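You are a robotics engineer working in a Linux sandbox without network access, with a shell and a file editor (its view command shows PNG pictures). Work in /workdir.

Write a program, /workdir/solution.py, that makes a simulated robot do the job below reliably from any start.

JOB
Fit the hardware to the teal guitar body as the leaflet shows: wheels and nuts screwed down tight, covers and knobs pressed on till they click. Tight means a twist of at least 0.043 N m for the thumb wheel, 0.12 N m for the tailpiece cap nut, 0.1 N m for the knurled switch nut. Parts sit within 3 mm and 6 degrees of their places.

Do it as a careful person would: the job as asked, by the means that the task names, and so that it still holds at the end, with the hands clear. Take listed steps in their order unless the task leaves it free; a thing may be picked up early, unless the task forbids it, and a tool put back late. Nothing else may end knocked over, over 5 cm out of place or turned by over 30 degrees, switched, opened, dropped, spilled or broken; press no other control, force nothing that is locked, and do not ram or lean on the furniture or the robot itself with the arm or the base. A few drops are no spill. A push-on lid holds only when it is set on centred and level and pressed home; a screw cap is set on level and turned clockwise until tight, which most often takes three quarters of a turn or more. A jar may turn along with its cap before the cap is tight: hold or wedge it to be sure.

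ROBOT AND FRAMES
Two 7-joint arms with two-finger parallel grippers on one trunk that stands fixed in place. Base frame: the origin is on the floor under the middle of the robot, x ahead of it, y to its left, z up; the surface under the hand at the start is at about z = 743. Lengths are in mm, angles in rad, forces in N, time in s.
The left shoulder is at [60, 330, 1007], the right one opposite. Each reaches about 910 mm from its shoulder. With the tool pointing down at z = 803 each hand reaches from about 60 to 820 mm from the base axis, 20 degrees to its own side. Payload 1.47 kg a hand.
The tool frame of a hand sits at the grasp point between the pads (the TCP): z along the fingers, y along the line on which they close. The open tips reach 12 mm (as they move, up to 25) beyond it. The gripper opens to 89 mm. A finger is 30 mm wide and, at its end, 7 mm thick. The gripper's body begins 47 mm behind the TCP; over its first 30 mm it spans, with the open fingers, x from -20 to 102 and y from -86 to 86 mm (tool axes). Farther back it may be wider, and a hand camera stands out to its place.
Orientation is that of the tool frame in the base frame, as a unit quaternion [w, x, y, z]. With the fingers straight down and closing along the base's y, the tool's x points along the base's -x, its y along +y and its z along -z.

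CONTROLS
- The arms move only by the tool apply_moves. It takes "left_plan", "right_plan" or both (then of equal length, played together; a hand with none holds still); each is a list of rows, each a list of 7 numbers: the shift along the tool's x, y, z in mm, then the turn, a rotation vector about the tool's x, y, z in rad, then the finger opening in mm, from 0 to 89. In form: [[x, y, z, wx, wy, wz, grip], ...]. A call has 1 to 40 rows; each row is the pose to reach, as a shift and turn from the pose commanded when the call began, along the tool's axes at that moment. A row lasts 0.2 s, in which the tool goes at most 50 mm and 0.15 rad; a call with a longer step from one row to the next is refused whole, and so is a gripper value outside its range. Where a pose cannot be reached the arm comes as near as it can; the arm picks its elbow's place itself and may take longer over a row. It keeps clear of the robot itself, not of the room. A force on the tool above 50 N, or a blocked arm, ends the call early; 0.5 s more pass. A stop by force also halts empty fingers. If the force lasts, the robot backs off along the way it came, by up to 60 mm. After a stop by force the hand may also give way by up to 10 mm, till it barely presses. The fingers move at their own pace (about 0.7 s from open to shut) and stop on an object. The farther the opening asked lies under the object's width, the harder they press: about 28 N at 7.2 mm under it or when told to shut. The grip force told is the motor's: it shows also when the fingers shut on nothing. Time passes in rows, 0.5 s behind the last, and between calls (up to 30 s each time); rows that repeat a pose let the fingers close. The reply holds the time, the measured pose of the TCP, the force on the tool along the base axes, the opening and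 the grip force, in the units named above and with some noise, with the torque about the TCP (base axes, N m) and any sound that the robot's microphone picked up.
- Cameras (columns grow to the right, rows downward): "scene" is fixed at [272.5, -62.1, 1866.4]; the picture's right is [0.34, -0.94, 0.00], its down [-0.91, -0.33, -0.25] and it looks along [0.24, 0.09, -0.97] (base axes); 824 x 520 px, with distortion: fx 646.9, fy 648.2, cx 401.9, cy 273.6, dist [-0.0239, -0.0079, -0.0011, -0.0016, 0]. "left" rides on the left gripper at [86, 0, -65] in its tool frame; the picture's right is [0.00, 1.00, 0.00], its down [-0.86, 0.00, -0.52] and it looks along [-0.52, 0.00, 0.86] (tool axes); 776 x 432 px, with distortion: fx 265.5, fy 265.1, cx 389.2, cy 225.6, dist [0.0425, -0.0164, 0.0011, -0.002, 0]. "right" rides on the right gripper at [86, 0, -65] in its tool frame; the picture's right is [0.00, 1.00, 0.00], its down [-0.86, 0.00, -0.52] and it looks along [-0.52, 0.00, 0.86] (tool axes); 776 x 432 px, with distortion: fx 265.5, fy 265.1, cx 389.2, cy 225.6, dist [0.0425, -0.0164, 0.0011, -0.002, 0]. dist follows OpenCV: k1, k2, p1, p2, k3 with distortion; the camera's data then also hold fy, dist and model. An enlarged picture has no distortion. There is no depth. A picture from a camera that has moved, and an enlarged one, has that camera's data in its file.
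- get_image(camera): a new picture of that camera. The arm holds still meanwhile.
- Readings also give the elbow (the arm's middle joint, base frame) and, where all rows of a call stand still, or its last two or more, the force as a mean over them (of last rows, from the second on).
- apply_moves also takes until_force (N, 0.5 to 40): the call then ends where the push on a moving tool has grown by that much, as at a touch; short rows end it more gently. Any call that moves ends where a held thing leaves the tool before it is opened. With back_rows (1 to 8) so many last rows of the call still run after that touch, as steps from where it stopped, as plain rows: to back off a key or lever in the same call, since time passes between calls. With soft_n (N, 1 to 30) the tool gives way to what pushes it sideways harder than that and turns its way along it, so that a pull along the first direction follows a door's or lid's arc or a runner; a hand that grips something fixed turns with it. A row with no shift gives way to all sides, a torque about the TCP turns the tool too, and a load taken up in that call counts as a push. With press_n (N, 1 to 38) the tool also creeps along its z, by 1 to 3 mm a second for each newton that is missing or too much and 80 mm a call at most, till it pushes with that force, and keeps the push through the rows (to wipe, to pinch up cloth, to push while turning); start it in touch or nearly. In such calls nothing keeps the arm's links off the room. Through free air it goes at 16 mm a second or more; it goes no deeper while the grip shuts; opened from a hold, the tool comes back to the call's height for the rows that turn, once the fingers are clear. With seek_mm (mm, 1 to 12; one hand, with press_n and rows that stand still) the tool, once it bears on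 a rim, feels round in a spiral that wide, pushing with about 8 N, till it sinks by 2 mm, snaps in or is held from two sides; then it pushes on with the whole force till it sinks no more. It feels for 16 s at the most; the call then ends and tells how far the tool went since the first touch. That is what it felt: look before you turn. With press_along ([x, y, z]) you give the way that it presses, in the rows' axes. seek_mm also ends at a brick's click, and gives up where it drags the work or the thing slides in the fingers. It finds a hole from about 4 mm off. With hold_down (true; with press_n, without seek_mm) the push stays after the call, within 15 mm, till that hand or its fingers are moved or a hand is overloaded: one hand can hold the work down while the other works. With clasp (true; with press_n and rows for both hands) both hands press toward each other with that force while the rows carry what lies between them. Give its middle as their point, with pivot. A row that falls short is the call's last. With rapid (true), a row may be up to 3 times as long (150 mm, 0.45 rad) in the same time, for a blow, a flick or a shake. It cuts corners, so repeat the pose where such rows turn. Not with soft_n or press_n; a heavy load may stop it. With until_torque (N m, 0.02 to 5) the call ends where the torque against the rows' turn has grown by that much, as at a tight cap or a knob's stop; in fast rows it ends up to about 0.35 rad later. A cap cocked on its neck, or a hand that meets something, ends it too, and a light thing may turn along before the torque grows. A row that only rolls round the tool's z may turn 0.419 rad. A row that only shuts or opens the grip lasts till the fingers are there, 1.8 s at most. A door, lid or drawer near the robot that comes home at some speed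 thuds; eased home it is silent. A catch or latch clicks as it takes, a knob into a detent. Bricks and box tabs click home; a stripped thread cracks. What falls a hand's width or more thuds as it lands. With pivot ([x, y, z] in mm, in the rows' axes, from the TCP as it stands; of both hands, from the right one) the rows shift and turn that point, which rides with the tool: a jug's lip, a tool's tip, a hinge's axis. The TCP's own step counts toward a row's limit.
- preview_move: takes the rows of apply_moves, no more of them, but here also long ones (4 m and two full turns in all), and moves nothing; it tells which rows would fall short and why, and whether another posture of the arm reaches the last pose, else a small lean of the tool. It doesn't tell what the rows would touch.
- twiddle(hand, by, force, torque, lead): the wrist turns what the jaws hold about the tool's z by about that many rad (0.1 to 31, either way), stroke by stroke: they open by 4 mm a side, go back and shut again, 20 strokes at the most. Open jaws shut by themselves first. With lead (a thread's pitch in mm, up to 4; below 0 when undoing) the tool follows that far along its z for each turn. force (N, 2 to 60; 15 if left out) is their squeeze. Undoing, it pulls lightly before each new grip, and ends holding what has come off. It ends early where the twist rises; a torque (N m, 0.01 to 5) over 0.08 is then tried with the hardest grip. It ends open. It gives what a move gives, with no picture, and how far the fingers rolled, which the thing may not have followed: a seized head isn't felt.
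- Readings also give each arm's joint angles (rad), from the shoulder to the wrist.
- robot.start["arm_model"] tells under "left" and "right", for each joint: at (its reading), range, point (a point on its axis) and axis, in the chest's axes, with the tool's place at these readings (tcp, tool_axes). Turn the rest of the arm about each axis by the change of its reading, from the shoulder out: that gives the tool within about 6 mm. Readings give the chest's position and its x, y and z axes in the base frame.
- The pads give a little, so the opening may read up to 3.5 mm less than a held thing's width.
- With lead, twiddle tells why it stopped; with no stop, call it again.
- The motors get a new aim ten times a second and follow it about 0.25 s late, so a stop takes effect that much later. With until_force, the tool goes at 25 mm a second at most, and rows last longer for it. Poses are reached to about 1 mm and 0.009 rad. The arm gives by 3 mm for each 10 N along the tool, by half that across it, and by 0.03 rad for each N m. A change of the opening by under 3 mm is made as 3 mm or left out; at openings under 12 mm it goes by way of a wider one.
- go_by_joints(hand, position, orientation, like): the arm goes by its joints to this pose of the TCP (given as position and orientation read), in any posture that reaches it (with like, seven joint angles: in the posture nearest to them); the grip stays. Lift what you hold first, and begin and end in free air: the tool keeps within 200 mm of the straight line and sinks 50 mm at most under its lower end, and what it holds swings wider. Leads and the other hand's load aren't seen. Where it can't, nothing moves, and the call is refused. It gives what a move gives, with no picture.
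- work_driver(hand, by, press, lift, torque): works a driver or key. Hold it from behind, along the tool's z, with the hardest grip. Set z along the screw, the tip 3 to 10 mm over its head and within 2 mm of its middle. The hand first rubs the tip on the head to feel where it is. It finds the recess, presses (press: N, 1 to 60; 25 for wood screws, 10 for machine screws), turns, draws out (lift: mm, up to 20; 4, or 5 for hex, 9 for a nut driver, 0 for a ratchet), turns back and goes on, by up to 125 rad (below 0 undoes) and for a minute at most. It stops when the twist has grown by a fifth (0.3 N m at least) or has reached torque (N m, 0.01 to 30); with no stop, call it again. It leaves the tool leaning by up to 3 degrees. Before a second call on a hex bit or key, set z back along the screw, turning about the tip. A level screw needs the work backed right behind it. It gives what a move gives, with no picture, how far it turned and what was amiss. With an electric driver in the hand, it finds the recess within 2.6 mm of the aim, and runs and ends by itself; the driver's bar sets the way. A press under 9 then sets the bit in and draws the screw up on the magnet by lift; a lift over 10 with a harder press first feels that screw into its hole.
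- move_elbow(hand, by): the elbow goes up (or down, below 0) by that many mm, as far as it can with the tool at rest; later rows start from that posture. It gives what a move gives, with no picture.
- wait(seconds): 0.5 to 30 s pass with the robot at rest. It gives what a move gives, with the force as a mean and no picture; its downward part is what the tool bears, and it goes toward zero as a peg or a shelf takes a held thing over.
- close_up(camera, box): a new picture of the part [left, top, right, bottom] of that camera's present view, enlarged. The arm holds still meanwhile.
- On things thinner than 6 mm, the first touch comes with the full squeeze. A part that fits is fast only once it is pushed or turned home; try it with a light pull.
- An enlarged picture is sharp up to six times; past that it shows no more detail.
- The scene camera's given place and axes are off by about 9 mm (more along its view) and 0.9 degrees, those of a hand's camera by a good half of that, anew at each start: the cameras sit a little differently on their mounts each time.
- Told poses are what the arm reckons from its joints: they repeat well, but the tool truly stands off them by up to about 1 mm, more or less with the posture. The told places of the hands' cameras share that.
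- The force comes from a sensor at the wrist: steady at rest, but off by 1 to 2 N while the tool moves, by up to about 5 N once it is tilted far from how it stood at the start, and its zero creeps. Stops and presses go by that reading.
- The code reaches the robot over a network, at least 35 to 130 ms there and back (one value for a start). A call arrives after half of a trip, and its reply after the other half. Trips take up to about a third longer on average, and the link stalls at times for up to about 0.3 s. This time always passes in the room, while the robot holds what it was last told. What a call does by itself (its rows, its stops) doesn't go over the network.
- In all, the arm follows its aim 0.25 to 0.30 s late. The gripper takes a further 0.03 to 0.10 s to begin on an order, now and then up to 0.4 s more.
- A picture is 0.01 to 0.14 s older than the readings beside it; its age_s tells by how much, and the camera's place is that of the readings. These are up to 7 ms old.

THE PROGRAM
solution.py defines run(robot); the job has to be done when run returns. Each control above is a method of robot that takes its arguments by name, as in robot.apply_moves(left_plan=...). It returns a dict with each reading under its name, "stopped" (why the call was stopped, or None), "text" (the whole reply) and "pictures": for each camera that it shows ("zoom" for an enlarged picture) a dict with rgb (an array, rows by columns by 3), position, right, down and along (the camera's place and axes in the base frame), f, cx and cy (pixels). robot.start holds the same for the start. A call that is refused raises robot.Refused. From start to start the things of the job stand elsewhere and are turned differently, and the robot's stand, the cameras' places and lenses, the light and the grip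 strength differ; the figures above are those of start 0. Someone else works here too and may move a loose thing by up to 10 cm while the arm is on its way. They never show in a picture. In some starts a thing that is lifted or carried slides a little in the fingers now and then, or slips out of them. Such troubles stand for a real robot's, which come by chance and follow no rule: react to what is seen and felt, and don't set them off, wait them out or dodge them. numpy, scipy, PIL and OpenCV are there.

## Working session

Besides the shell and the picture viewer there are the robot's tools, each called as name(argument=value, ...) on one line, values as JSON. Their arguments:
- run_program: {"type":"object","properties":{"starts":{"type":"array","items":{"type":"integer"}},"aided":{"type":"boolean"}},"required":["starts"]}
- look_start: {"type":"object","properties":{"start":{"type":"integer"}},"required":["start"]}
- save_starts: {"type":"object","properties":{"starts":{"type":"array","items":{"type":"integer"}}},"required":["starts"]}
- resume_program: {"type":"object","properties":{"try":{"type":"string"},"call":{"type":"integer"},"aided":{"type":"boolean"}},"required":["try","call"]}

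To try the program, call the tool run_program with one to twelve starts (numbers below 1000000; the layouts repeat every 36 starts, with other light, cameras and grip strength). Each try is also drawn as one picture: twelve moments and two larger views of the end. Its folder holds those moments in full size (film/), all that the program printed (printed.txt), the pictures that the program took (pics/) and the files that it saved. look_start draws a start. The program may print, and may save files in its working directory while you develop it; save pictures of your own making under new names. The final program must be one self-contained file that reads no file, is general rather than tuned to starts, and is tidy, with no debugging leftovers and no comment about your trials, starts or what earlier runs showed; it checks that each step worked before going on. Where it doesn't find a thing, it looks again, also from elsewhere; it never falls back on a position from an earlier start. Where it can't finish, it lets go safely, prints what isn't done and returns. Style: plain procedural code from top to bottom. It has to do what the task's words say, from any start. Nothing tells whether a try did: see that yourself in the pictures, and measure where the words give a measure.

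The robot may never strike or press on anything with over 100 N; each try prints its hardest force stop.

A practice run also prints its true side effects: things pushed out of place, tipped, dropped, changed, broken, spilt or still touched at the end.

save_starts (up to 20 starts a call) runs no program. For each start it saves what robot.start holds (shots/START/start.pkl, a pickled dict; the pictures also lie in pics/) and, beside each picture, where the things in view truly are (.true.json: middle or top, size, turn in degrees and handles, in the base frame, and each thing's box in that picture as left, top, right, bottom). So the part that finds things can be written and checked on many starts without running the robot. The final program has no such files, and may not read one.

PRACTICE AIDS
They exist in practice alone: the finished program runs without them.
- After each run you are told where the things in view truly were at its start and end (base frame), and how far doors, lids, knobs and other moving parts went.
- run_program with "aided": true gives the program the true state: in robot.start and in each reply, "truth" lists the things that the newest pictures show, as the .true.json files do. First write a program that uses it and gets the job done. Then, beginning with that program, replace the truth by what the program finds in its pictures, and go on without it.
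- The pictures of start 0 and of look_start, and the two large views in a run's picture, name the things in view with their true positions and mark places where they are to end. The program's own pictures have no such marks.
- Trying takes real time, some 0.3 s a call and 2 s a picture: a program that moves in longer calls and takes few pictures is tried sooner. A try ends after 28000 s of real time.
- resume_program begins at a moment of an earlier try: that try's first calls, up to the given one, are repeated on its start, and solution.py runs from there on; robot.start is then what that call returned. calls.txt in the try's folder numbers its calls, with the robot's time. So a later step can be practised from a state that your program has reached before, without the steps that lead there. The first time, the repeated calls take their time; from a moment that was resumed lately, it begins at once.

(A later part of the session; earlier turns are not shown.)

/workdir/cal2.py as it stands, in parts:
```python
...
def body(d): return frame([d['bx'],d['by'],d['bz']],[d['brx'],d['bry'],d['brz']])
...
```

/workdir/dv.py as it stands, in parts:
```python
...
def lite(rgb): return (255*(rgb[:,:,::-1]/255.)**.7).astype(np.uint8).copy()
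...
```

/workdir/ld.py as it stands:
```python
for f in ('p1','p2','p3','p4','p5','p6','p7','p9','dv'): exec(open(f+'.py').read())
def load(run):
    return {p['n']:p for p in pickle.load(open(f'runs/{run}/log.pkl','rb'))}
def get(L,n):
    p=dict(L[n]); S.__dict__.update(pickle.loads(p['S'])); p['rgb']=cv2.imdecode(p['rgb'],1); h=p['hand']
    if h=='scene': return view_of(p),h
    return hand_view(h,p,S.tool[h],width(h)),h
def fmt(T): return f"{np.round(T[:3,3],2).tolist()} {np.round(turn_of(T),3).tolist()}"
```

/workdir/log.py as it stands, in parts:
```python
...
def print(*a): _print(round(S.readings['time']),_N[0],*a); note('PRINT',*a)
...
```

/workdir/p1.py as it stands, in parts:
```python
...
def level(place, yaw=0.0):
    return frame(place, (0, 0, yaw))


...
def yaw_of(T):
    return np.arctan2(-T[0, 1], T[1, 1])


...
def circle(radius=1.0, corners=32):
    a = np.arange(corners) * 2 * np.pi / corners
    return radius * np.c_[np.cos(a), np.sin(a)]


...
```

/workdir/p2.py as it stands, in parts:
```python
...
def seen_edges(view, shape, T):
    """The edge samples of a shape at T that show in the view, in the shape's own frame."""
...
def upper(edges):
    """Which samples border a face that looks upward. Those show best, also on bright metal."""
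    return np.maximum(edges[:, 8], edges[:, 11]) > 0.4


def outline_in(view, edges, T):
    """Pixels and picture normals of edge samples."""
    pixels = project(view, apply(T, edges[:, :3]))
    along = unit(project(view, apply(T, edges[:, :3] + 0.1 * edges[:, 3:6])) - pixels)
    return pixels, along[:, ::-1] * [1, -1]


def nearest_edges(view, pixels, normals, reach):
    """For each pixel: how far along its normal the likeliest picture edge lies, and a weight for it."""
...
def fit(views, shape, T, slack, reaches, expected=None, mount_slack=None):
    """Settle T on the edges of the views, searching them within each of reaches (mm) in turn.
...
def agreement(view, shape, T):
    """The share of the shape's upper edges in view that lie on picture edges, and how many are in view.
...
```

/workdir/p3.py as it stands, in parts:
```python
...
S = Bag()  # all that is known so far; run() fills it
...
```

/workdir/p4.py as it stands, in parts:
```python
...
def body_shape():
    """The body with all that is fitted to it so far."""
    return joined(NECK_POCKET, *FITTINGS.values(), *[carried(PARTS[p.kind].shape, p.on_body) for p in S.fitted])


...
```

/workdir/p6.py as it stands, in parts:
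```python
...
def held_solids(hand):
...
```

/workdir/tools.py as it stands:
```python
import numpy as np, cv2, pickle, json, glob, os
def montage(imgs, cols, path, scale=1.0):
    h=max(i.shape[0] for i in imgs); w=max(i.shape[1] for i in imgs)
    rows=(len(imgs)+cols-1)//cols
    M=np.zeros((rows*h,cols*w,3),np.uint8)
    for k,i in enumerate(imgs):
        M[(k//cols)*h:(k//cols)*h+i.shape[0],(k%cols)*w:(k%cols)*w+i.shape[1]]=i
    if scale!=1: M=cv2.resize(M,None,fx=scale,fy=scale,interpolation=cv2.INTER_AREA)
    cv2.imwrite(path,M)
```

View /workdir/runs/026_start2/film.png

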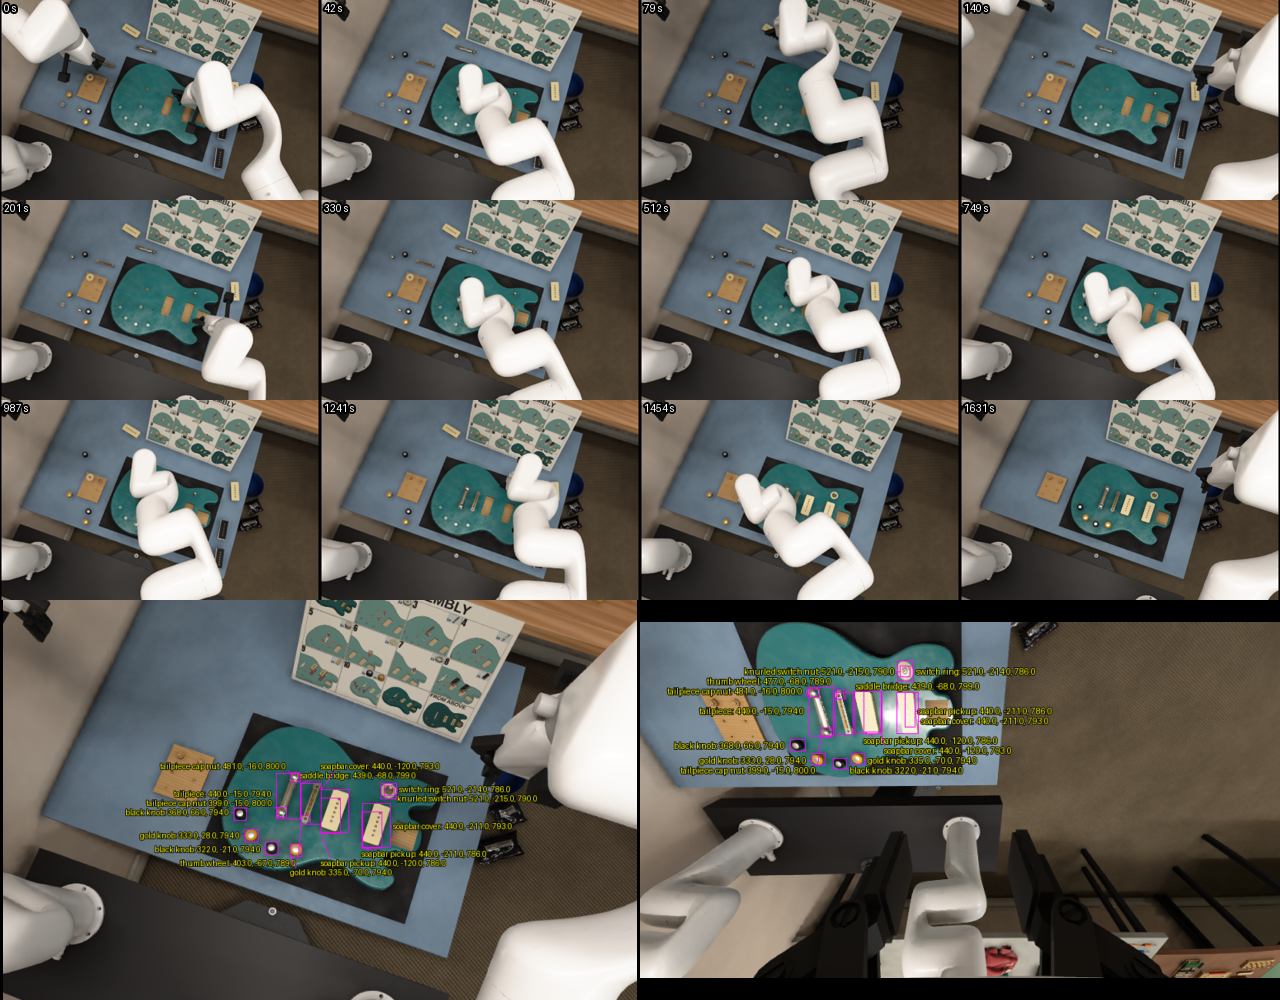

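```bash
cd /workdir && ls runs/026_start2 | head -50 && grep -n -E "PRINT|CHECKPOINT|inspect " runs/026_start2/trace.txt | cut -c1-260
```

```text
calls.txt
film
film.png
log.pkl
pics
printed.txt
solution.py
state_219.pkl
state_258.pkl
state_295.pkl
state_317.pkl
state_338.pkl
state_380.pkl
state_424.pkl
state_472.pkl
state_516.pkl
state_539.pkl
state_564.pkl
state_592.pkl
state_660.pkl
state_689.pkl
state_721.pkl
state_782.pkl
trace.txt
54:CHECKPOINT 0 thumb wheel 219
86:243 242.8 apply_m r travel<hand_over<inspect [402.1, -66.7, 842.4] F [0.1, -0.1, 0.3] M [0.02, 0.01, 0.02] w 49.1 hd -2.62 j3/7 0.293 0.147 gap 35 
90:   > inspect thumb wheel share 0.90 [-36.97, 52.95, 3.32] [0.011, 0.005, -0.0] TRUTH [(' wheel', [403.0, -67.0, 792.0], -116.0, 0, [788.0, 795.0])]
101:256 361.7 apply_m r travel<hand_over<inspect [402.5, -65.7, 841.4] F [0.2, -0.1, 0.5] M [0.01, 0.03, 0.01] w 48.8 hd -2.62 j3/7 0.251 0.145 gap 35 
105:   > inspect thumb wheel share 0.88 [-36.96, 52.97, 0.7] [0.011, 0.006, 0.0] TRUTH [(' wheel', [403.0, -67.0, 789.0], -72.0, 0, [785.0, 792.0])]
106:CHECKPOINT 1 thumb wheel 258
136:280 390.5 apply_m r travel<hand_over<inspect [476.7, -66.4, 842.4] F [0.3, -0.2, 0.5] M [0.02, 0.04, 0.02] w 48.8 hd -2.62 j3/7 0.201 0.087 gap 35 
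140:   > inspect thumb wheel share 0.90 [37.04, 52.92, 3.18] [0.016, 0.006, -0.0] TRUTH [(' wheel', [477.0, -67.0, 792.0], 78.0, 0, [788.0, 795.0])]
151:293 515.5 apply_m r travel<hand_over<inspect [476.4, -66.3, 841.5] F [0.4, -0.2, 0.6] M [0.03, 0.07, 0.03] w 48.8 hd -2.62 j3/7 0.253 0.106 gap 36 
155:   > inspect thumb wheel share 0.84 [37.04, 52.96, 0.63] [0.01, 0.003, -0.0] TRUTH [(' wheel', [477.0, -67.0, 789.0], 114.0, 0, [785.0, 792.0])]
156:CHECKPOINT 2 saddle bridge 295
183:315 544.8 apply_m l travel<hand_over<inspect [439.9, -66.5, 845.5] F [-0.5, 0.2, -0.5] M [-0.02, -0.08, 0.01] w 43.2 hd -3.14 j3/7 0.555 1.011 gap 138 
187:   > inspect saddle bridge share 0.69 [0.01, 52.96, 8.66] [0.022, -0.011, -0.005] TRUTH [('bridge', [439.0, -67.0, 799.0], -90.0, 0, [792.0, 805.0])]
188:CHECKPOINT 3 tailpiece 317
214:336 571.2 apply_m l travel<hand_over<inspect [440.1, -14.7, 840.3] F [-0.4, -0.3, -0.4] M [0.05, -0.07, 0.01] w 47.6 hd -3.14 j3/7 0.565 0.923 gap 112 
218:   > inspect tailpiece share 0.53 [-0.0, 104.89, 3.2] [0.014, -0.017, -0.006] TRUTH [('lpiece', [441.0, -15.0, 794.0], 90.0, 0, [788.0, 800.0])]
219:CHECKPOINT 4 cap nut 338
250:361 604.8 apply_m r travel<hand_over<inspect [398.1, -14.6, 855.2] F [0.5, 0.2, 0.5] M [-0.04, 0.09, 0.02] w 47.3 hd -2.62 j3/7 0.382 0.281 gap 40 
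254:   > inspect cap nut share 0.97 [-40.9, 104.81, 15.75] [0.016, 0.014, -0.0] TRUTH [('ap nut', [399.0, -15.0, 808.0], -170.0, 0, [800.0, 815.0])]
269:378 795.0 apply_m r travel<hand_over<inspect [397.8, -14.6, 854.5] F [0.2, 0.0, 0.3] M [0.01, 0.05, 0.02] w 47.3 hd -2.61 j3/7 0.34 0.269 gap 40 
273:   > inspect cap nut share 1.00 [-40.95, 104.89, 8.35] [0.016, 0.019, -0.0] TRUTH [('ap nut', [399.0, -15.0, 800.0], -149.0, 0, [793.0, 808.0])]
274:CHECKPOINT 5 cap nut 380
307:405 834.0 apply_m r travel<hand_over<inspect [481.1, -14.3, 855.2] F [0.5, 0.3, 0.3] M [-0.04, 0.08, 0.01] w 47.3 hd -2.61 j3/7 0.271 0.197 gap 39 
311:   > inspect cap nut share 0.70 [41.08, 104.86, 15.85] [0.051, 0.028, -0.0] TRUTH [('ap nut', [481.0, -15.0, 808.0], 61.0, 0, [800.0, 815.0])]
326:422 992.5 apply_m r travel<hand_over<inspect [480.2, -13.5, 854.9] F [0.3, 0.0, 0.1] M [0.0, 0.05, 0.01] w 47.6 hd -2.62 j3/7 -0.161 0.077 gap 39 
330:   > inspect cap nut share 0.66 [41.09, 104.89, 8.58] [0.056, 0.041, -0.0] TRUTH [('ap nut', [481.0, -15.0, 800.0], 81.0, 0, [793.0, 808.0])]
331:CHECKPOINT 6 switch ring 424
335:PRINT the switch ring is not where it was
366:470 1045.5 apply_m r travel<hand_over<inspect [521.3, -213.8, 850.0] F [0.3, 0.2, 0.2] M [-0.02, 0.06, 0.01] w 62.7 hd -2.88 j3/7 -0.368 -0.091 gap 38 
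370:   > inspect switch ring share 0.81 [82.02, -93.81, -0.08] [-0.007, 0.015, -0.0] TRUTH [('h ring', [522.0, -214.0, 786.0], -136.0, 0, [785.0, 787.0])]
371:CHECKPOINT 7 switch nut 472
404:497 1080.9 apply_m r travel<hand_over<inspect [520.8, -214.0, 852.7] F [0.6, 0.1, 0.5] M [-0.01, 0.1, 0.02] w 49.6 hd -2.88 j3/7 -0.328 -0.079 gap 38 
408:   > inspect switch nut share 0.68 [82.03, -94.11, 7.72] [0.011, 0.018, -0.0] TRUTH [('ch nut', [522.0, -214.0, 795.0], -176.0, 0, [792.0, 798.0])]
423:514 1241.2 apply_m r travel<hand_over<inspect [521.1, -213.0, 851.6] F [0.3, 0.2, 0.5] M [-0.02, 0.06, 0.02] w 49.1 hd -2.88 j3/7 -0.358 -0.073 gap 38 
427:   > inspect switch nut share 0.82 [82.05, -94.13, 1.86] [0.006, 0.009, 0.0] TRUTH [('ch nut', [521.0, -215.0, 790.0], -144.0, 0, [787.0, 793.0])]
428:CHECKPOINT 8 pickup 516
456:537 1266.5 apply_m r travel<hand_over<inspect [438.8, -120.9, 834.9] F [0.3, 0.1, 0.6] M [-0.01, 0.06, 0.02] w 64.4 hd 3.14 j3/7 -0.131 0.492 gap 38 
460:   > inspect pickup share 1.00 [-0.01, -0.04, -9.48] [0.009, 0.009, -0.001] TRUTH [('pickup', [440.0, -120.0, 786.0], -90.0, 0, [775.0, 797.0])]
461:CHECKPOINT 9 pickup 539
493:562 1293.7 apply_m r travel<hand_over<inspect [439.2, -209.6, 834.9] F [0.4, 0.3, 0.5] M [-0.03, 0.07, 0.02] w 64.4 hd 3.14 j3/7 -0.209 0.323 gap 38 
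497:   > inspect pickup share 1.00 [-0.04, -89.99, -9.15] [-0.003, 0.007, 0.0] TRUTH [('pickup', [439.0, -210.0, 786.0], -90.0, 0, [775.0, 797.0])]
498:CHECKPOINT 10 cover 564
527:586 1323.7 apply_m r travel<hand_over<inspect [438.5, -120.8, 839.4] F [0.1, -0.1, 0.4] M [0.03, 0.01, 0.02] w 65.3 hd 3.14 j3/7 -0.07 0.499 gap 38 
529:588 1326.2 apply_m r travel<find_body<see_body<inspect [559.8, -60.4, 1029.8] F [0.4, -0.2, 0.5] M [0.04, 0.06, 0.02] w 65.3 hd -2.65 j3/7 -0.03 -0.002 gap 38 
532:590 1329.1 apply_m r travel<hand_over<inspect [438.7, -119.2, 841.0] F [0.2, 0.2, 0.3] M [-0.03, 0.03, 0.03] w 65.3 hd -3.14 j3/7 -0.04 0.504 gap 38 
536:   > inspect cover share 0.73 [0.08, 0.12, 0.7] [-0.035, 0.004, 0.0] TRUTH [(' cover', [440.0, -120.0, 793.0], -90.0, 0, [786.0, 800.0])]
537:CHECKPOINT 11 cover 592
567:615 1363.2 apply_m l travel<hand_over<inspect [439.7, -210.3, 833.3] F [-0.5, -0.7, -0.8] M [0.12, -0.09, 0.0] w 43.2 hd 3.14 j3/7 0.372 1.11 gap 247 
568:616 1364.6 apply_m l travel<hand_over<inspect [439.4, -210.8, 840.9] F [-0.3, -0.6, -1.0] M [0.1, -0.05, 0.0] w 65.3 hd 3.14 j3/7 0.372 1.108 gap 248 
570:618 1367.6 apply_m l travel<find_body<see_body<inspect [560.9, -59.8, 1029.3] F [-0.4, -0.6, -0.9] M [0.09, -0.06, 0.0] w 65.3 hd 2.48 j3/7 0.471 0.124 gap 165 
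572:620 1370.9 apply_m l travel<find_body<see_body<inspect [520.0, 120.0, 1030.5] F [-0.1, -0.6, -1.0] M [0.09, -0.02, 0.0] w 65.3 hd 2.71 j3/7 0.408 0.033 gap 67 
575:622 1374.9 apply_m l travel<hand_over<inspect [441.4, -210.9, 842.3] F [-0.4, -0.5, -1.0] M [0.07, -0.06, 0.01] w 65.3 hd -3.14 j3/7 0.415 1.127 gap 246 
577:624 1377.4 apply_m l travel<find_body<see_body<inspect [559.6, -59.0, 1030.3] F [-0.3, -0.5, -1.0] M [0.08, -0.05, 0.0] w 65.3 hd 2.48 j3/7 0.52 0.141 gap 161 
579:626 1380.7 apply_m l travel<find_body<see_body<inspect [519.6, 119.7, 1030.1] F [-0.4, -0.6, -1.0] M [0.09, -0.07, 0.01] w 65.3 hd 2.71 j3/7 0.463 0.033 gap 65 
582:628 1384.7 apply_m l travel<hand_over<inspect [440.8, -210.5, 841.2] F [-0.4, -0.3, -0.7] M [0.05, -0.09, 0.01] w 65.3 hd -3.14 j3/7 0.45 1.147 gap 244 
584:630 1387.2 apply_m l travel<find_body<see_body<inspect [560.1, -59.4, 1029.5] F [-0.4, -0.4, -0.9] M [0.06, -0.07, 0.0] w 65.3 hd 2.48 j3/7 0.6 0.157 gap 162 
588:   > inspect cover share 0.87 [0.21, -90.32, 2.66] [0.007, 0.014, 0.0] TRUTH [(' cover', [440.0, -211.0, 793.0], -90.0, 0, [786.0, 800.0])]
589:PRINT the cover is not home
590:633 1391.3 apply_m l travel<hand_over<inspect [440.6, -211.8, 839.2] F [-0.5, -0.4, -0.7] M [0.07, -0.08, 0.01] w 65.3 hd -3.14 j3/7 0.443 1.143 gap 244 
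592:635 1394.2 apply_m l travel<find_body<see_body<inspect [560.9, -60.3, 1029.3] F [-0.5, -0.5, -0.9] M [0.08, -0.08, 0.01] w 65.3 hd 2.48 j3/7 0.588 0.164 gap 162 
595:637 1397.8 apply_m l travel<hand_over<inspect [439.5, -211.2, 840.1] F [-0.6, -0.4, -1.0] M [0.05, -0.1, 0.0] w 65.3 hd 3.14 j3/7 0.473 1.15 gap 243 
597:639 1400.9 apply_m l travel<find_body<see_body<inspect [560.5, -59.9, 1029.2] F [-0.7, -0.4, -0.8] M [0.06, -0.1, 0.01] w 65.3 hd 2.48 j3/7 0.579 0.161 gap 163 
600:641 1404.5 apply_m l travel<hand_over<inspect [440.2, -210.9, 840.0] F [-0.7, -0.5, -0.9] M [0.08, -0.12, 0.01] w 65.3 hd 3.14 j3/7 0.468 1.145 gap 244 
602:643 1407.5 apply_m l travel<find_body<see_body<inspect [559.6, -59.5, 1029.9] F [-0.6, -0.5, -0.8] M [0.08, -0.09, 0.01] w 65.3 hd 2.48 j3/7 0.574 0.154 gap 162 
606:   > inspect cover share 0.99 [0.13, -90.28, 2.48] [-0.0, 0.008, 0.0] TRUTH [(' cover', [440.0, -211.0, 793.0], -90.0, 0, [786.0, 800.0])]
607:PRINT the cover is not home
608:646 1411.2 apply_m l travel<hand_over<inspect [440.0, -211.2, 840.7] F [-0.5, -0.4, -0.9] M [0.07, -0.09, 0.0] w 65.3 hd -3.14 j3/7 0.461 1.143 gap 243 
610:648 1414.1 apply_m l travel<find_body<see_body<inspect [559.7, -59.7, 1030.2] F [-0.5, -0.6, -0.9] M [0.09, -0.08, 0.0] w 65.3 hd 2.48 j3/7 0.565 0.155 gap 162 
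613:650 1417.6 apply_m l travel<hand_over<inspect [440.4, -211.9, 839.6] F [-0.6, -0.5, -0.9] M [0.07, -0.11, 0.01] w 65.3 hd 3.14 j3/7 0.461 1.145 gap 245 
615:652 1420.6 apply_m l travel<find_body<see_body<inspect [559.8, -58.9, 1030.4] F [-0.6, -0.5, -0.9] M [0.07, -0.09, 0.0] w 65.3 hd 2.48 j3/7 0.571 0.155 gap 160 
618:654 1424.2 apply_m l travel<hand_over<inspect [439.2, -211.0, 840.1] F [-0.5, -0.6, -0.8] M [0.09, -0.08, 0.0] w 65.3 hd 3.14 j3/7 0.464 1.147 gap 243 
620:656 1427.2 apply_m l travel<find_body<see_body<inspect [560.1, -59.8, 1030.5] F [-0.6, -0.4, -0.9] M [0.07, -0.11, 0.0] w 65.3 hd 2.48 j3/7 0.571 0.154 gap 162 
622:658 1430.5 apply_m l travel<find_body<see_body<inspect [518.8, 119.7, 1030.2] F [-0.5, -0.6, -0.8] M [0.1, -0.08, 0.0] w 65.3 hd 2.72 j3/7 0.585 0.047 gap 62 
626:   > inspect cover share 0.82 [-0.01, -90.0, 1.62] [0.0, -0.002, 0.002] TRUTH [(' cover', [440.0, -211.0, 793.0], -90.0, 0, [786.0, 800.0])]
627:CHECKPOINT 12 black knob 660
661:687 1468.8 apply_m r travel<hand_over<inspect [366.9, 65.9, 841.7] F [0.2, -0.1, 0.6] M [0.03, 0.05, 0.02] w 54.7 hd -2.35 j3/7 0.236 0.183 gap 45 
665:   > inspect black knob share 0.94 [-71.85, 185.89, 2.27] [0.023, 0.028, 0.0] TRUTH [('k knob', [368.0, 66.0, 794.0], -13.0, 0, [787.0, 801.0])]
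666:CHECKPOINT 13 gold knob 689
695:711 1496.5 apply_m r travel<hand_over<inspect [332.8, 27.2, 841.0] F [0.1, 0.1, 0.2] M [-0.01, 0.02, 0.02] w 54.7 hd -2.09 j3/7 0.318 -0.087 gap 45 
697:713 1499.5 apply_m r travel<find_body<see_body<inspect [560.9, -59.2, 1028.8] F [-0.1, -0.1, 0.3] M [0.02, 0.0, 0.02] w 54.7 hd -2.64 j3/7 0.119 0.019 gap 45 
700:715 1503.1 apply_m r travel<hand_over<inspect [325.6, 25.2, 838.6] F [0.3, -0.1, 0.5] M [0.03, 0.05, 0.01] w 54.7 hd -2.33 j3/7 0.323 0.155 gap 45 
702:717 1506.0 apply_m r travel<find_body<see_body<inspect [559.9, -59.4, 1030.4] F [0.3, 0.1, 0.6] M [-0.01, 0.06, 0.02] w 54.7 hd -2.65 j3/7 0.134 0.031 gap 45 
705:719 1509.7 apply_m r travel<hand_over<inspect [332.3, 28.7, 841.3] F [0.2, -0.1, 0.7] M [0.03, 0.04, 0.02] w 54.7 hd -2.36 j3/7 0.332 0.188 gap 45 
709:   > inspect gold knob share 0.95 [-106.86, 147.86, 2.67] [0.015, 0.022, -0.0] TRUTH [('d knob', [333.0, 28.0, 794.0], 163.0, 0, [787.0, 801.0])]
710:CHECKPOINT 14 black knob 721
774:772 1577.4 go_by_j l square_elbow<use<hand_over<inspect [491.1, 164.1, 1019.1] F [-0.1, -0.8, -0.6] M [0.12, -0.03, 0.01] w 32.8 hd 2.77 j3/7 0.098 -0.009 gap 54 
775:773 1580.1 apply_m l travel<hand_over<inspect [322.2, -21.1, 842.1] F [-0.3, -0.7, -0.7] M [0.11, -0.06, 0.01] w 54.7 hd 2.62 j3/7 0.396 0.456 gap 121 
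779:   > inspect black knob share 0.86 [-118.03, 98.91, 3.08] [0.013, -0.0, -0.0] TRUTH [('k knob', [322.0, -21.0, 795.0], -169.0, 0, [788.0, 802.0])]
784:780 1588.4 apply_m l travel<hand_over<inspect [322.6, -21.2, 841.8] F [-0.5, -1.0, -0.6] M [0.15, -0.09, 0.0] w 55.3 hd 2.62 j3/7 0.398 0.442 gap 121 
788:   > inspect black knob share 0.87 [-118.02, 98.99, 2.3] [0.007, 0.0, 0.0] TRUTH [('k knob', [322.0, -21.0, 794.0], -168.0, 0, [787.0, 801.0])]
789:CHECKPOINT 15 gold knob 782
822:808 1627.4 apply_m r travel<hand_over<inspect [333.9, -69.3, 841.6] F [0.4, 0.3, 0.4] M [-0.05, 0.07, 0.02] w 54.7 hd -2.36 j3/7 0.298 -0.065 gap 31 
826:   > inspect gold knob share 0.98 [-104.93, 49.92, 2.89] [0.002, 0.006, 0.0] TRUTH [('d knob', [335.0, -70.0, 794.0], 58.0, 0, [787.0, 801.0])]
827:PRINT All the hardware is fitted.
```

```bash
cd /workdir; grep -E "twiddle" runs/026_start2/trace.txt | sed -E 's/ hd .* gap -?[0-9]+//' | cut -c1-250 | awk 'NR%3==0 || /torque asked/' | head -30; ./tr 026_start2 721 782 170
```

```text
252 329.9 twiddle r screw [402.2, -66.6, 814.4] F [0.3, -0.2, 0.4] M [0.03, 0.04, 0.01] w 27.5 fingers rolled: 6.283 | strokes: 4
254 356.6 twiddle r screw [401.9, -66.3, 814.0] F [0.3, -0.2, 0.4] M [0.03, 0.04, 0.01] w 26.9 fingers rolled: 5.131 | strokes: 4 | stopped: the twist at the wrist rose to the torque asked for
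287 449.7 twiddle r screw [475.8, -66.7, 814.6] F [0.4, -0.1, 0.3] M [0.02, 0.05, 0.02] w 28.7 fingers rolled: 6.283 | strokes: 4
291 512.4 twiddle r screw [476.3, -66.4, 813.0] F [0.1, -0.2, 0.6] M [0.03, 0.03, 0.03] w 28.7 fingers rolled: 5.952 | strokes: 5 | stopped: the twist at the wrist rose to the torque asked for
366 636.0 twiddle r screw [398.1, -14.9, 833.2] F [0.4, 0.2, 0.5] M [-0.02, 0.07, 0.02] w 25.2 fingers rolled: 6.283 | strokes: 4
372 720.4 twiddle r screw [398.3, -14.5, 830.2] F [0.5, 0.0, 0.6] M [0.0, 0.07, 0.01] w 25.7 fingers rolled: 6.283 | strokes: 4
376 791.9 twiddle r screw [398.1, -14.6, 828.2] F [0.4, 0.1, 0.2] M [-0.01, 0.07, 0.02] w 25.2 fingers rolled: 5.952 | strokes: 6 | stopped: the twist at the wrist rose to the torque asked for
410 856.5 twiddle r screw [480.5, -14.5, 832.9] F [0.4, 0.4, 0.2] M [-0.05, 0.06, 0.02] w 25.7 fingers rolled: 6.283 | strokes: 3
416 930.4 twiddle r screw [479.8, -14.8, 830.2] F [0.2, 0.1, 0.3] M [-0.02, 0.04, 0.01] w 25.7 fingers rolled: 6.283 | strokes: 3
420 986.6 twiddle r screw [480.5, -14.7, 827.7] F [0.5, -0.1, 0.2] M [0.01, 0.08, 0.01] w 25.2 fingers rolled: 5.568 | strokes: 4 | stopped: the twist at the wrist rose to the torque asked for
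502 1103.6 twiddle r screw [521.0, -213.8, 817.7] F [0.3, -0.4, 0.4] M [0.07, 0.05, 0.03] w 28.7 fingers rolled: 6.283 | strokes: 3
508 1178.8 twiddle r screw [522.3, -213.8, 815.3] F [0.3, 0.1, 0.6] M [0.0, 0.06, 0.02] w 28.4 fingers rolled: 6.283 | strokes: 3
512 1236.1 twiddle r screw [521.0, -214.4, 814.1] F [0.4, 0.1, 0.4] M [-0.01, 0.07, 0.02] w 28.4 fingers rolled: 5.358 | strokes: 4 | stopped: the twist at the wrist rose to the torque asked for
   > inspect gold knob share 0.95 [-106.86,147.86,2.67] [0.015,0.022,-0.0] TRUTH [('d knob',[333.0,28.0,794.0],163.0,0,[787.0,801.0])]
CHECKPOINT 14 black knob 721
722 1514.4 r travel [430.4,-330.2,1270.5] F [0.1,0.1,0.5] w 54.7 
723 1520.1 l travel [553.2,317.1,818.3] F [-0.3,-0.5,-0.8] w 49.1 
   > approach black knob left cost 4 pitch 0 opening 39 [553.88,317.82,739.53] [0.0,-0.0,-0.0]
   > see_again black knob change 1.07 clear 0.92 [554.78,318.21,739.19] [0.0,0.0,-0.0]
725 1521.9 l settle_on [554.9,318.5,782.5] F [-0.4,-0.8,-0.7] w 39.3 
   > see_again black knob change 0.37 clear 0.92 [554.79,318.29,739.5] [0.0,-0.001,-0.0]
727 1523.1 l settle_on [555.5,317.6,780.4] F [-0.4,-0.6,-0.5] w 39.3 
728 1524.3 l settle_on [555.0,318.6,780.8] F [-0.3,-0.6,-0.6] w 39.3 
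729 1526.3 l lower [555.0,318.2,768.8] F [-0.4,-0.6,-0.6] w 39.3 
730 1527.3 l pause [555.0,318.2,768.7] F [-0.3,-0.6,-0.6] w 24.8 
731 1528.3 l pause [555.0,318.2,768.7] F [-0.4,-0.7,-0.6] w 24.8 
732 1529.7 l rise [554.6,318.6,789.1] F [-0.2,-0.8,-0.8] w 24.8 
733 1533.7 l travel [321.0,-20.5,839.2] F [0.0,-0.8,-0.7] w 24.8 
   > see_body change 1.88 [440.19,-119.54,785.67] [0.001,-0.0,0.004]
   > aim share 0.65 hand [-0.26,0.05,28.9] [0.0,-0.01,-0.0] body [440.01,-119.66,785.66] [0.001,-0.0,0.004] part-on-body [-118.82,99.55,24.61] [0.008,0.002,2.618]
736 1535.0 l settle_on [321.5,-20.9,830.6] F [-0.1,-0.7,-0.6] w 24.8 
   > aim share 0.87 hand [-0.03,0.03,28.53] [0.0,-0.014,-0.0] body [440.26,-119.62,785.65] [0.001,-0.0,0.004] part-on-body [-118.35,99.0,16.39] [0.012,0.001,2.618]
738 1536.2 l settle_on [321.3,-21.0,826.8] F [-0.2,-0.5,-0.6] w 24.8 
739 1537.5 l lower [321.3,-21.1,824.5] F [-0.3,-0.6,-0.1] w 24.8 r4 TOUCH
740 1538.6 l lower [321.2,-21.1,824.5] F [-0.3,-0.6,-0.6] w 24.8 r3 TOUCH
741 1539.7 l lower [321.2,-21.1,824.5] F [-0.3,-0.7,-0.7] w 24.8 r3 TOUCH
   > ease_down False [-118.46,98.87,10.29] [0.004,-0.005,2.618]
742 1540.8 l rise [322.0,-20.9,829.3] F [-0.2,-0.9,-0.8] w 24.8 
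743 1541.8 l settle_on [321.8,-20.9,830.2] F [-0.2,-0.8,-0.8] w 24.8 
   > aim share 0.87 hand [0.21,0.02,28.26] [0.001,-0.015,0.0] body [440.08,-119.78,785.65] [0.0,-0.0,0.004] part-on-body [-117.47,99.12,16.27] [0.006,-0.006,2.618]
745 1543.0 l settle_on [321.0,-21.2,826.8] F [-0.1,-0.7,-0.8] w 24.8 
746 1544.3 l lower [321.1,-21.3,824.6] F [0.0,-0.6,-0.7] w 24.8 r4 TOUCH
747 1545.4 l lower [321.1,-21.3,824.6] F [-0.2,-0.7,-0.7] w 24.8 r3 TOUCH
748 1546.5 l lower [321.0,-21.3,824.6] F [-0.2,-0.7,-0.7] w 24.8 r2 TOUCH
   > ease_down False [-118.16,98.52,10.67] [-0.003,0.002,2.618]
749 1547.5 l rise [320.9,-21.1,828.9] F [-0.3,-0.8,-0.9] w 24.8 
750 1548.6 l settle_on [320.9,-21.2,829.9] F [-0.3,-0.6,-0.9] w 24.8 
   > aim share 0.85 hand [0.37,0.01,28.06] [0.001,-0.016,0.0] body [440.13,-119.69,785.64] [0.0,-0.0,0.004] part-on-body [-118.16,98.46,16.19] [-0.001,0.002,2.618]
752 1549.7 l settle_on [321.8,-21.1,826.8] F [-0.1,-0.7,-0.7] w 24.8 
753 1550.9 l settle_on [321.7,-21.0,826.7] F [-0.2,-0.8,-0.7] w 24.8 
754 1552.2 l lower [322.0,-21.0,824.5] F [-0.2,-0.8,-0.8] w 24.8 r3 TOUCH
755 1553.3 l lower [322.0,-20.8,824.5] F [-0.2,-0.8,-0.8] w 24.8 r3 TOUCH
756 1554.4 l lower [322.0,-20.8,824.4] F [-0.3,-0.7,-0.7] w 24.8 r3 TOUCH
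   > ease_down False [-117.06,98.86,10.69] [-0.001,0.002,2.618]
757 1555.5 l rise [321.6,-20.4,829.1] F [-0.3,-0.5,-0.9] w 24.8 
758 1556.5 l settle_on [321.7,-20.4,829.0] F [-0.2,-0.7,-1.2] w 24.8 
   > aim share 0.86 hand [0.42,-0.0,27.92] [0.001,-0.025,-0.0] body [440.27,-119.67,785.63] [0.0,-0.0,0.004] part-on-body [-117.46,99.22,15.44] [0.011,-0.001,2.618]
760 1557.6 l settle_on [320.2,-20.0,826.8] F [-0.2,-0.7,-0.9] w 24.8 
761 1558.9 l settle_on [320.4,-20.0,826.9] F [-0.1,-0.6,-0.7] w 24.8 
762 1560.1 l settle_on [319.7,-21.1,826.9] F [-0.3,-0.8,-1.0] w 24.8 
763 1561.3 l settle_on [320.9,-20.0,827.2] F [-0.2,-0.8,-0.7] w 24.8 
764 1563.5 l lower [320.7,-20.5,816.8] F [-0.2,-0.9,-0.2] w 24.8 r7 TOUCH
765 1564.7 l lower [320.7,-20.5,816.8] F [-0.3,-0.8,-0.2] w 24.8 r2 TOUCH
   > ease_down True [-118.2,98.99,3.25] [-0.003,0.001,2.618]
766 1566.5 l press [321.2,-20.8,814.9] F [-3.9,4.5,14.7] w 24.8 
767 1568.3 l press [322.1,-21.7,810.6] F [-5.1,7.8,25.1] w 24.8 
768 1570.1 l press [322.2,-21.7,810.6] F [-6.7,9.9,34.1] w 24.8 
769 1571.6 l pause [322.2,-21.6,810.6] F [-0.2,-0.7,-0.6] w 32.8 
770 1573.2 l rise [320.9,-20.2,830.8] F [-0.2,-0.8,-0.6] w 32.8 
771 1576.1 l travel [491.2,164.2,1019.4] F [-0.4,-0.9,-0.8] w 32.8 
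772 1577.4 go_by_j l square_elbow [491.1,164.1,1019.1] F [-0.1,-0.8,-0.6] w 32.8 
773 1580.1 l travel [322.2,-21.1,842.1] F [-0.3,-0.7,-0.7] w 54.7 
   > see_body change 0.23 [440.16,-119.69,785.69] [-0.0,-0.001,0.003]
   > inspect black knob share 0.86 [-118.03,98.91,3.08] [0.013,-0.0,-0.0] TRUTH [('k knob',[322.0,-21.0,795.0],-169.0,0,[788.0,802.0])]
776 1582.0 l settle_on [322.1,-21.0,832.9] F [-0.4,-0.8,-0.5] w 12.1 
777 1583.5 l lower [322.1,-21.2,827.6] F [-0.3,-0.8,-0.3] w 12.1 r5 TOUCH
778 1585.3 l press [322.1,-21.7,826.4] F [-4.1,3.4,14.9] w 12.1 heard: snap
779 1586.9 l rise [321.5,-20.8,853.8] F [-0.1,-0.7,-0.9] w 12.1 
780 1588.4 l travel [322.6,-21.2,841.8] F [-0.5,-1.0,-0.6] w 55.3 
   > see_body change 0.35 [440.42,-119.64,785.57] [-0.0,-0.001,0.003]
   > inspect black knob share 0.87 [-118.02,98.99,2.3] [0.007,0.0,0.0] TRUTH [('k knob',[322.0,-21.0,794.0],-168.0,0,[787.0,801.0])]
CHECKPOINT 15 gold knob 782
```

```bash
cd /workdir && cat dv.py | head -60 && cat > t12.py <<'E'
exec(open('ld.py').read())
import sys
L=load(sys.argv[1])
for n,p in L.items():
    if p['tag'].startswith('look<see_body'):
        v,h=get(L,n); shape=body_shape(); v.blockers+=held_solids(h)
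        T = fit([v], shape, S.body, (3, 3, 1, 0.002, 0.002, 0.02), (4, 3, 2, 1.5, 1, 0.8), level(S.body[:3, 3], yaw_of(S.body)))
        print(n,h[0],p['tag'][14:22],len(S.fitted),np.round(agreement(v,shape,T),2),fmt(T))
E
python3 t12.py 026_start2
```

```text
import pickle, time, sys
from tools import montage
def lite(rgb): return (255*(rgb[:,:,::-1]/255.)**.7).astype(np.uint8).copy()
def draw(v,m,T,img=None,col=(0,255,0)):
    img=lite(v.rgb) if img is None else img
    for u in project(v,apply(T,seen_edges(v,m,T)[:,:3])): cv2.circle(img,(int(u[0]*8),int(u[1]*8)),7,col,-1,cv2.LINE_AA,3)
    return img
def tool_of(r,h):
    w,x,y,z=r[h+'_orientation']; return frame(r[h+'_position'],Rotation.from_quat([x,y,z,w]).as_rotvec())
232 r bring<se 0 [  0.88 624.  ] [439.57, -119.43, 784.75] [0.002, -0.0, 0.001]
244 r inspect 0 [  0.85 638.  ] [439.49, -119.5, 785.02] [0.0, -0.0, 0.0]
257 r inspect 0 [  0.86 631.  ] [439.46, -119.21, 784.71] [0.001, -0.0, 0.001]
269 r bring<se 1 [  0.91 501.  ] [439.34, -119.49, 785.06] [0.0, -0.0, 0.002]
281 r inspect 1 [  0.89 465.  ] [439.4, -119.22, 785.02] [0.0, -0.001, 0.001]
294 r inspect 1 [  0.89 462.  ] [439.35, -119.39, 785.07] [0.001, -0.0, -0.0]
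307 l bring<se 2 [  0.84 559.  ] [440.28, -119.61, 785.57] [0.001, -0.001, 0.004]
316 l inspect 2 [  0.78 612.  ] [440.49, -119.72, 785.45] [0.0, -0.001, 0.005]
328 l bring<se 3 [  0.75 596.  ] [440.43, -119.28, 785.99] [-0.002, -0.001, 0.005]
337 l inspect 3 [  0.75 572.  ] [440.61, -119.47, 785.88] [-0.002, -0.001, 0.007]
350 r bring<se 4 [7.00e-01 9.02e+02] [439.25, -119.26, 785.23] [-0.002, -0.001, 0.001]
362 r inspect 4 [6.80e-01 8.57e+02] [439.16, -119.48, 785.01] [-0.002, 0.001, 0.002]
379 r inspect 4 [6.8e-01 8.5e+02] [439.2, -119.32, 785.0] [-0.001, 0.001, 0.003]
392 l bring<se 5 [  0.72 620.  ] [440.65, -119.88, 785.94] [-0.002, -0.001, 0.004]
406 r inspect 5 [  0.77 614.  ] [439.5, -118.3, 785.21] [-0.001, -0.001, 0.003]
423 r inspect 5 [  0.76 618.  ] [439.33, -118.73, 785.09] [-0.002, -0.001, 0.003]
461 r bring<se 6 [  0.75 716.  ] [439.33, -119.28, 784.84] [0.001, 0.002, -0.002]
471 r inspect 6 [7.80e-01 8.41e+02] [439.34, -119.59, 784.72] [0.002, 0.001, -0.003]
483 r bring<se 7 [7.70e-01 8.16e+02] [439.18, -119.86, 784.56] [0.001, 0.001, -0.002]
498 r inspect 7 [7.60e-01 8.83e+02] [439.24, -119.57, 784.49] [0.001, 0.001, -0.002]
515 r inspect 7 [7.90e-01 8.82e+02] [438.63, -119.86, 784.68] [0.001, 0.001, -0.003]
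527 r bring<se 8 [7.80e-01 8.61e+02] [439.0, -120.24, 784.62] [0.003, 0.001, -0.002]
538 r inspect 8 [7.20e-01 8.51e+02] [439.05, -119.99, 784.94] [0.001, 0.002, -0.002]
552 r bring<se 9 [7.40e-01 9.95e+02] [439.12, -119.78, 784.73] [0.0, 0.001, -0.001]
563 r inspect 9 [7.10e-01 1.05e+03] [439.27, -119.77, 784.84] [0.001, 0.0, -0.002]
575 r bring<se 10 [7.400e-01 1.024e+03] [439.32, -120.37, 784.64] [0.003, 0.001, -0.002]
587 r inspect 10 [6.000e-01 1.188e+03] [439.13, -120.08, 784.7] [0.003, 0.001, -0.002]
591 r inspect 10 [6.200e-01 1.184e+03] [439.19, -120.31, 785.18] [0.002, 0.001, -0.002]
604 l bring<se 11 [6.800e-01 1.042e+03] [438.96, -120.24, 785.38] [-0.0, 0.001, 0.0]
617 l inspect 11 [5.90e-01 1.31e+03] [439.37, -120.11, 785.36] [0.0, 0.001, 0.001]
623 l inspect 11 [5.900e-01 1.308e+03] [439.42, -120.14, 785.5] [-0.001, 0.001, 0.001]
629 l inspect 11 [5.700e-01 1.305e+03] [438.88, -119.92, 785.16] [-0.0, 0.001, 0.002]
634 l inspect 11 [5.900e-01 1.295e+03] [439.08, -120.14, 785.4] [-0.0, 0.001, 0.002]
638 l inspect 11 [5.800e-01 1.305e+03] [439.4, -120.27, 785.29] [-0.0, 0.001, -0.001]
642 l inspect 11 [5.900e-01 1.301e+03] [439.23, -120.07, 785.27] [-0.0, 0.001, 0.001]
647 l inspect 11 [5.900e-01 1.298e+03] [438.76, -120.21, 785.13] [-0.001, 0.001, 0.001]
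651 l inspect 11 [5.900e-01 1.301e+03] [439.44, -120.16, 785.38] [-0.0, 0.001, 0.0]
655 l inspect 11 [5.800e-01 1.302e+03] [439.19, -120.08, 785.27] [-0.001, 0.001, 0.0]
672 r bring<se 12 [6.70e-01 9.54e+02] [439.15, -119.48, 784.42] [0.001, 0.001, 0.002]
688 r inspect 12 [6.50e-01 9.65e+02] [439.29, -119.56, 784.53] [0.0, 0.001, 0.003]
700 r bring<se 13 [6.300e-01 1.126e+03] [439.22, -119.28, 784.78] [-0.002, 0.0, 0.002]
712 r inspect 13 [5.800e-01 1.073e+03] [439.02, -119.52, 784.85] [-0.002, 0.0, 0.0]
716 r inspect 13 [4.6e-01 9.6e+02] [437.68, -119.98, 784.03] [-0.001, -0.0, 0.015]
720 r inspect 13 [6.100e-01 1.035e+03] [438.8, -119.41, 784.15] [0.0, 0.001, 0.0]
734 l bring<se 14 [  0.71 395.  ] [440.19, -119.54, 785.67] [0.001, -0.0, 0.004]
774 l inspect 14 [  0.69 384.  ] [440.16, -119.69, 785.69] [-0.0, -0.001, 0.003]
781 l inspect 14 [  0.67 383.  ] [440.42, -119.64, 785.57] [-0.0, -0.001, 0.003]
794 r bring<se 15 [7.400e-01 1.045e+03] [439.31, -119.3, 784.65] [0.002, -0.001, 0.001]
809 r inspect 15 [7.100e-01 1.055e+03] [439.38, -119.66, 784.83] [0.001, -0.001, 0.001]
```

```bash
cd /workdir && python3 - <<'E'
import json,glob
f=sorted(glob.glob('shots/2/pics/*scene*.true.json')+glob.glob('shots/2/*scene*.true.json'))
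print(f)
d=json.load(open(f[0]))
for t in (d if isinstance(d,list) else d.get('things',d)): print({k:v for k,v in t.items() if k not in('box',)}.__repr__()[:230])
E
cat > t13.py <<'E'
exec(open('ld.py').read())
L=load('026_start2'); ims=[]
for n in (617,712):
    v,h=get(L,n); shape=body_shape()
    T = fit([v], shape, S.body, (3, 3, 1, 0.002, 0.002, 0.02), (4, 3, 2, 1.5, 1, 0.8), level(S.body[:3, 3], yaw_of(S.body)))
    e=seen_edges(v,shape,T); e=e[upper(e)]; px,nm=outline_in(v,e,T); tol=max(1.0,0.25*v.f/norm(v.camera[:3,3]-T[:3,3])); off,w=nearest_edges(v,px,nm,1.5*tol+1); met=w*(abs(off)<tol)
    img=cv2.resize(lite(v.rgb),None,fx=2,fy=2)
    for u,m in zip(px,met): cv2.circle(img,(int(u[0]*16+4),int(u[1]*16+4)),8,(0,255,0) if m>.5 else (0,0,255),-1,cv2.LINE_AA,3)
    ims.append(img[:600,200:1400])
cv2.imwrite('tmp/a.png',np.vstack(ims))
E
python3 t13.py
```

```text
['shots/2/pics/000_scene.true.json']
{'name': 'saddle bridge', 'centre': [544.0, 213.0, 746.0], 'size': [13.0, 88.0, 12.0], 'yaw': 1.0, 'tilt': 0, 'foot_top_z': [740.0, 752.0]}
{'name': 'tailpiece', 'centre': [671.0, 61.0, 746.0], 'size': [18.0, 102.0, 12.0], 'yaw': 1.0, 'tilt': 0, 'foot_top_z': [740.0, 752.0]}
{'name': 'switch ring', 'centre': [458.0, 250.0, 756.0], 'size': [33.0, 33.0, 2.0], 'yaw': -91.0, 'tilt': 0, 'foot_top_z': [755.0, 757.0]}
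{'name': 'soapbar pickup', 'centre': [304.0, -396.0, 751.0], 'size': [35.0, 85.0, 22.0], 'yaw': -82.0, 'tilt': 0, 'foot_top_z': [740.0, 762.0]}
{'name': 'soapbar pickup', 'centre': [425.0, -379.0, 751.0], 'size': [35.0, 85.0, 22.0], 'yaw': -85.0, 'tilt': 0, 'foot_top_z': [740.0, 762.0]}
{'name': 'knurled switch nut', 'centre': [457.0, 200.0, 756.0], 'size': [20.0, 20.0, 6.0], 'yaw': -91.0, 'tilt': 0, 'foot_top_z': [753.0, 759.0]}
{'name': 'soapbar cover', 'centre': [737.0, 158.0, 747.0], 'size': [35.0, 86.0, 14.0], 'yaw': -15.0, 'tilt': 0, 'foot_top_z': [740.0, 754.0]}
{'name': 'thumb wheel', 'centre': [459.0, 150.0, 743.0], 'size': [19.0, 19.0, 7.0], 'yaw': 143.0, 'tilt': 0, 'foot_top_z': [740.0, 747.0]}
{'name': 'tailpiece cap nut', 'centre': [305.0, 239.0, 747.0], 'size': [17.0, 17.0, 15.0], 'yaw': -106.0, 'tilt': 0, 'foot_top_z': [740.0, 755.0]}
{'name': 'soapbar cover', 'centre': [610.0, -383.0, 747.0], 'size': [35.0, 86.0, 14.0], 'yaw': -73.0, 'tilt': 0, 'foot_top_z': [740.0, 754.0]}
{'name': 'thumb wheel', 'centre': [304.0, 320.0, 743.0], 'size': [19.0, 19.0, 7.0], 'yaw': -26.0, 'tilt': 0, 'foot_top_z': [740.0, 747.0]}
{'name': 'tailpiece cap nut', 'centre': [526.0, 369.0, 747.0], 'size': [17.0, 17.0, 15.0], 'yaw': 137.0, 'tilt': 0, 'foot_top_z': [740.0, 755.0]}
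{'name': 'gold knob', 'centre': [354.0, 309.0, 747.0], 'size': [25.0, 25.0, 14.0], 'yaw': 84.0, 'tilt': 0, 'foot_top_z': [740.0, 754.0]}
{'name': 'black knob', 'centre': [556.0, 318.0, 747.0], 'size': [25.0, 25.0, 14.0], 'yaw': -167.0, 'tilt': 0, 'foot_top_z': [740.0, 754.0]}
{'name': 'gold knob', 'centre': [265.0, 192.0, 747.0], 'size': [25.0, 25.0, 14.0], 'yaw': 171.0, 'tilt': 0, 'foot_top_z': [740.0, 754.0]}
{'name': 'black knob', 'centre': [312.0, 199.0, 747.0], 'size': [25.0, 25.0, 14.0], 'yaw': -9.0, 'tilt': 0, 'foot_top_z': [740.0, 754.0]}
```

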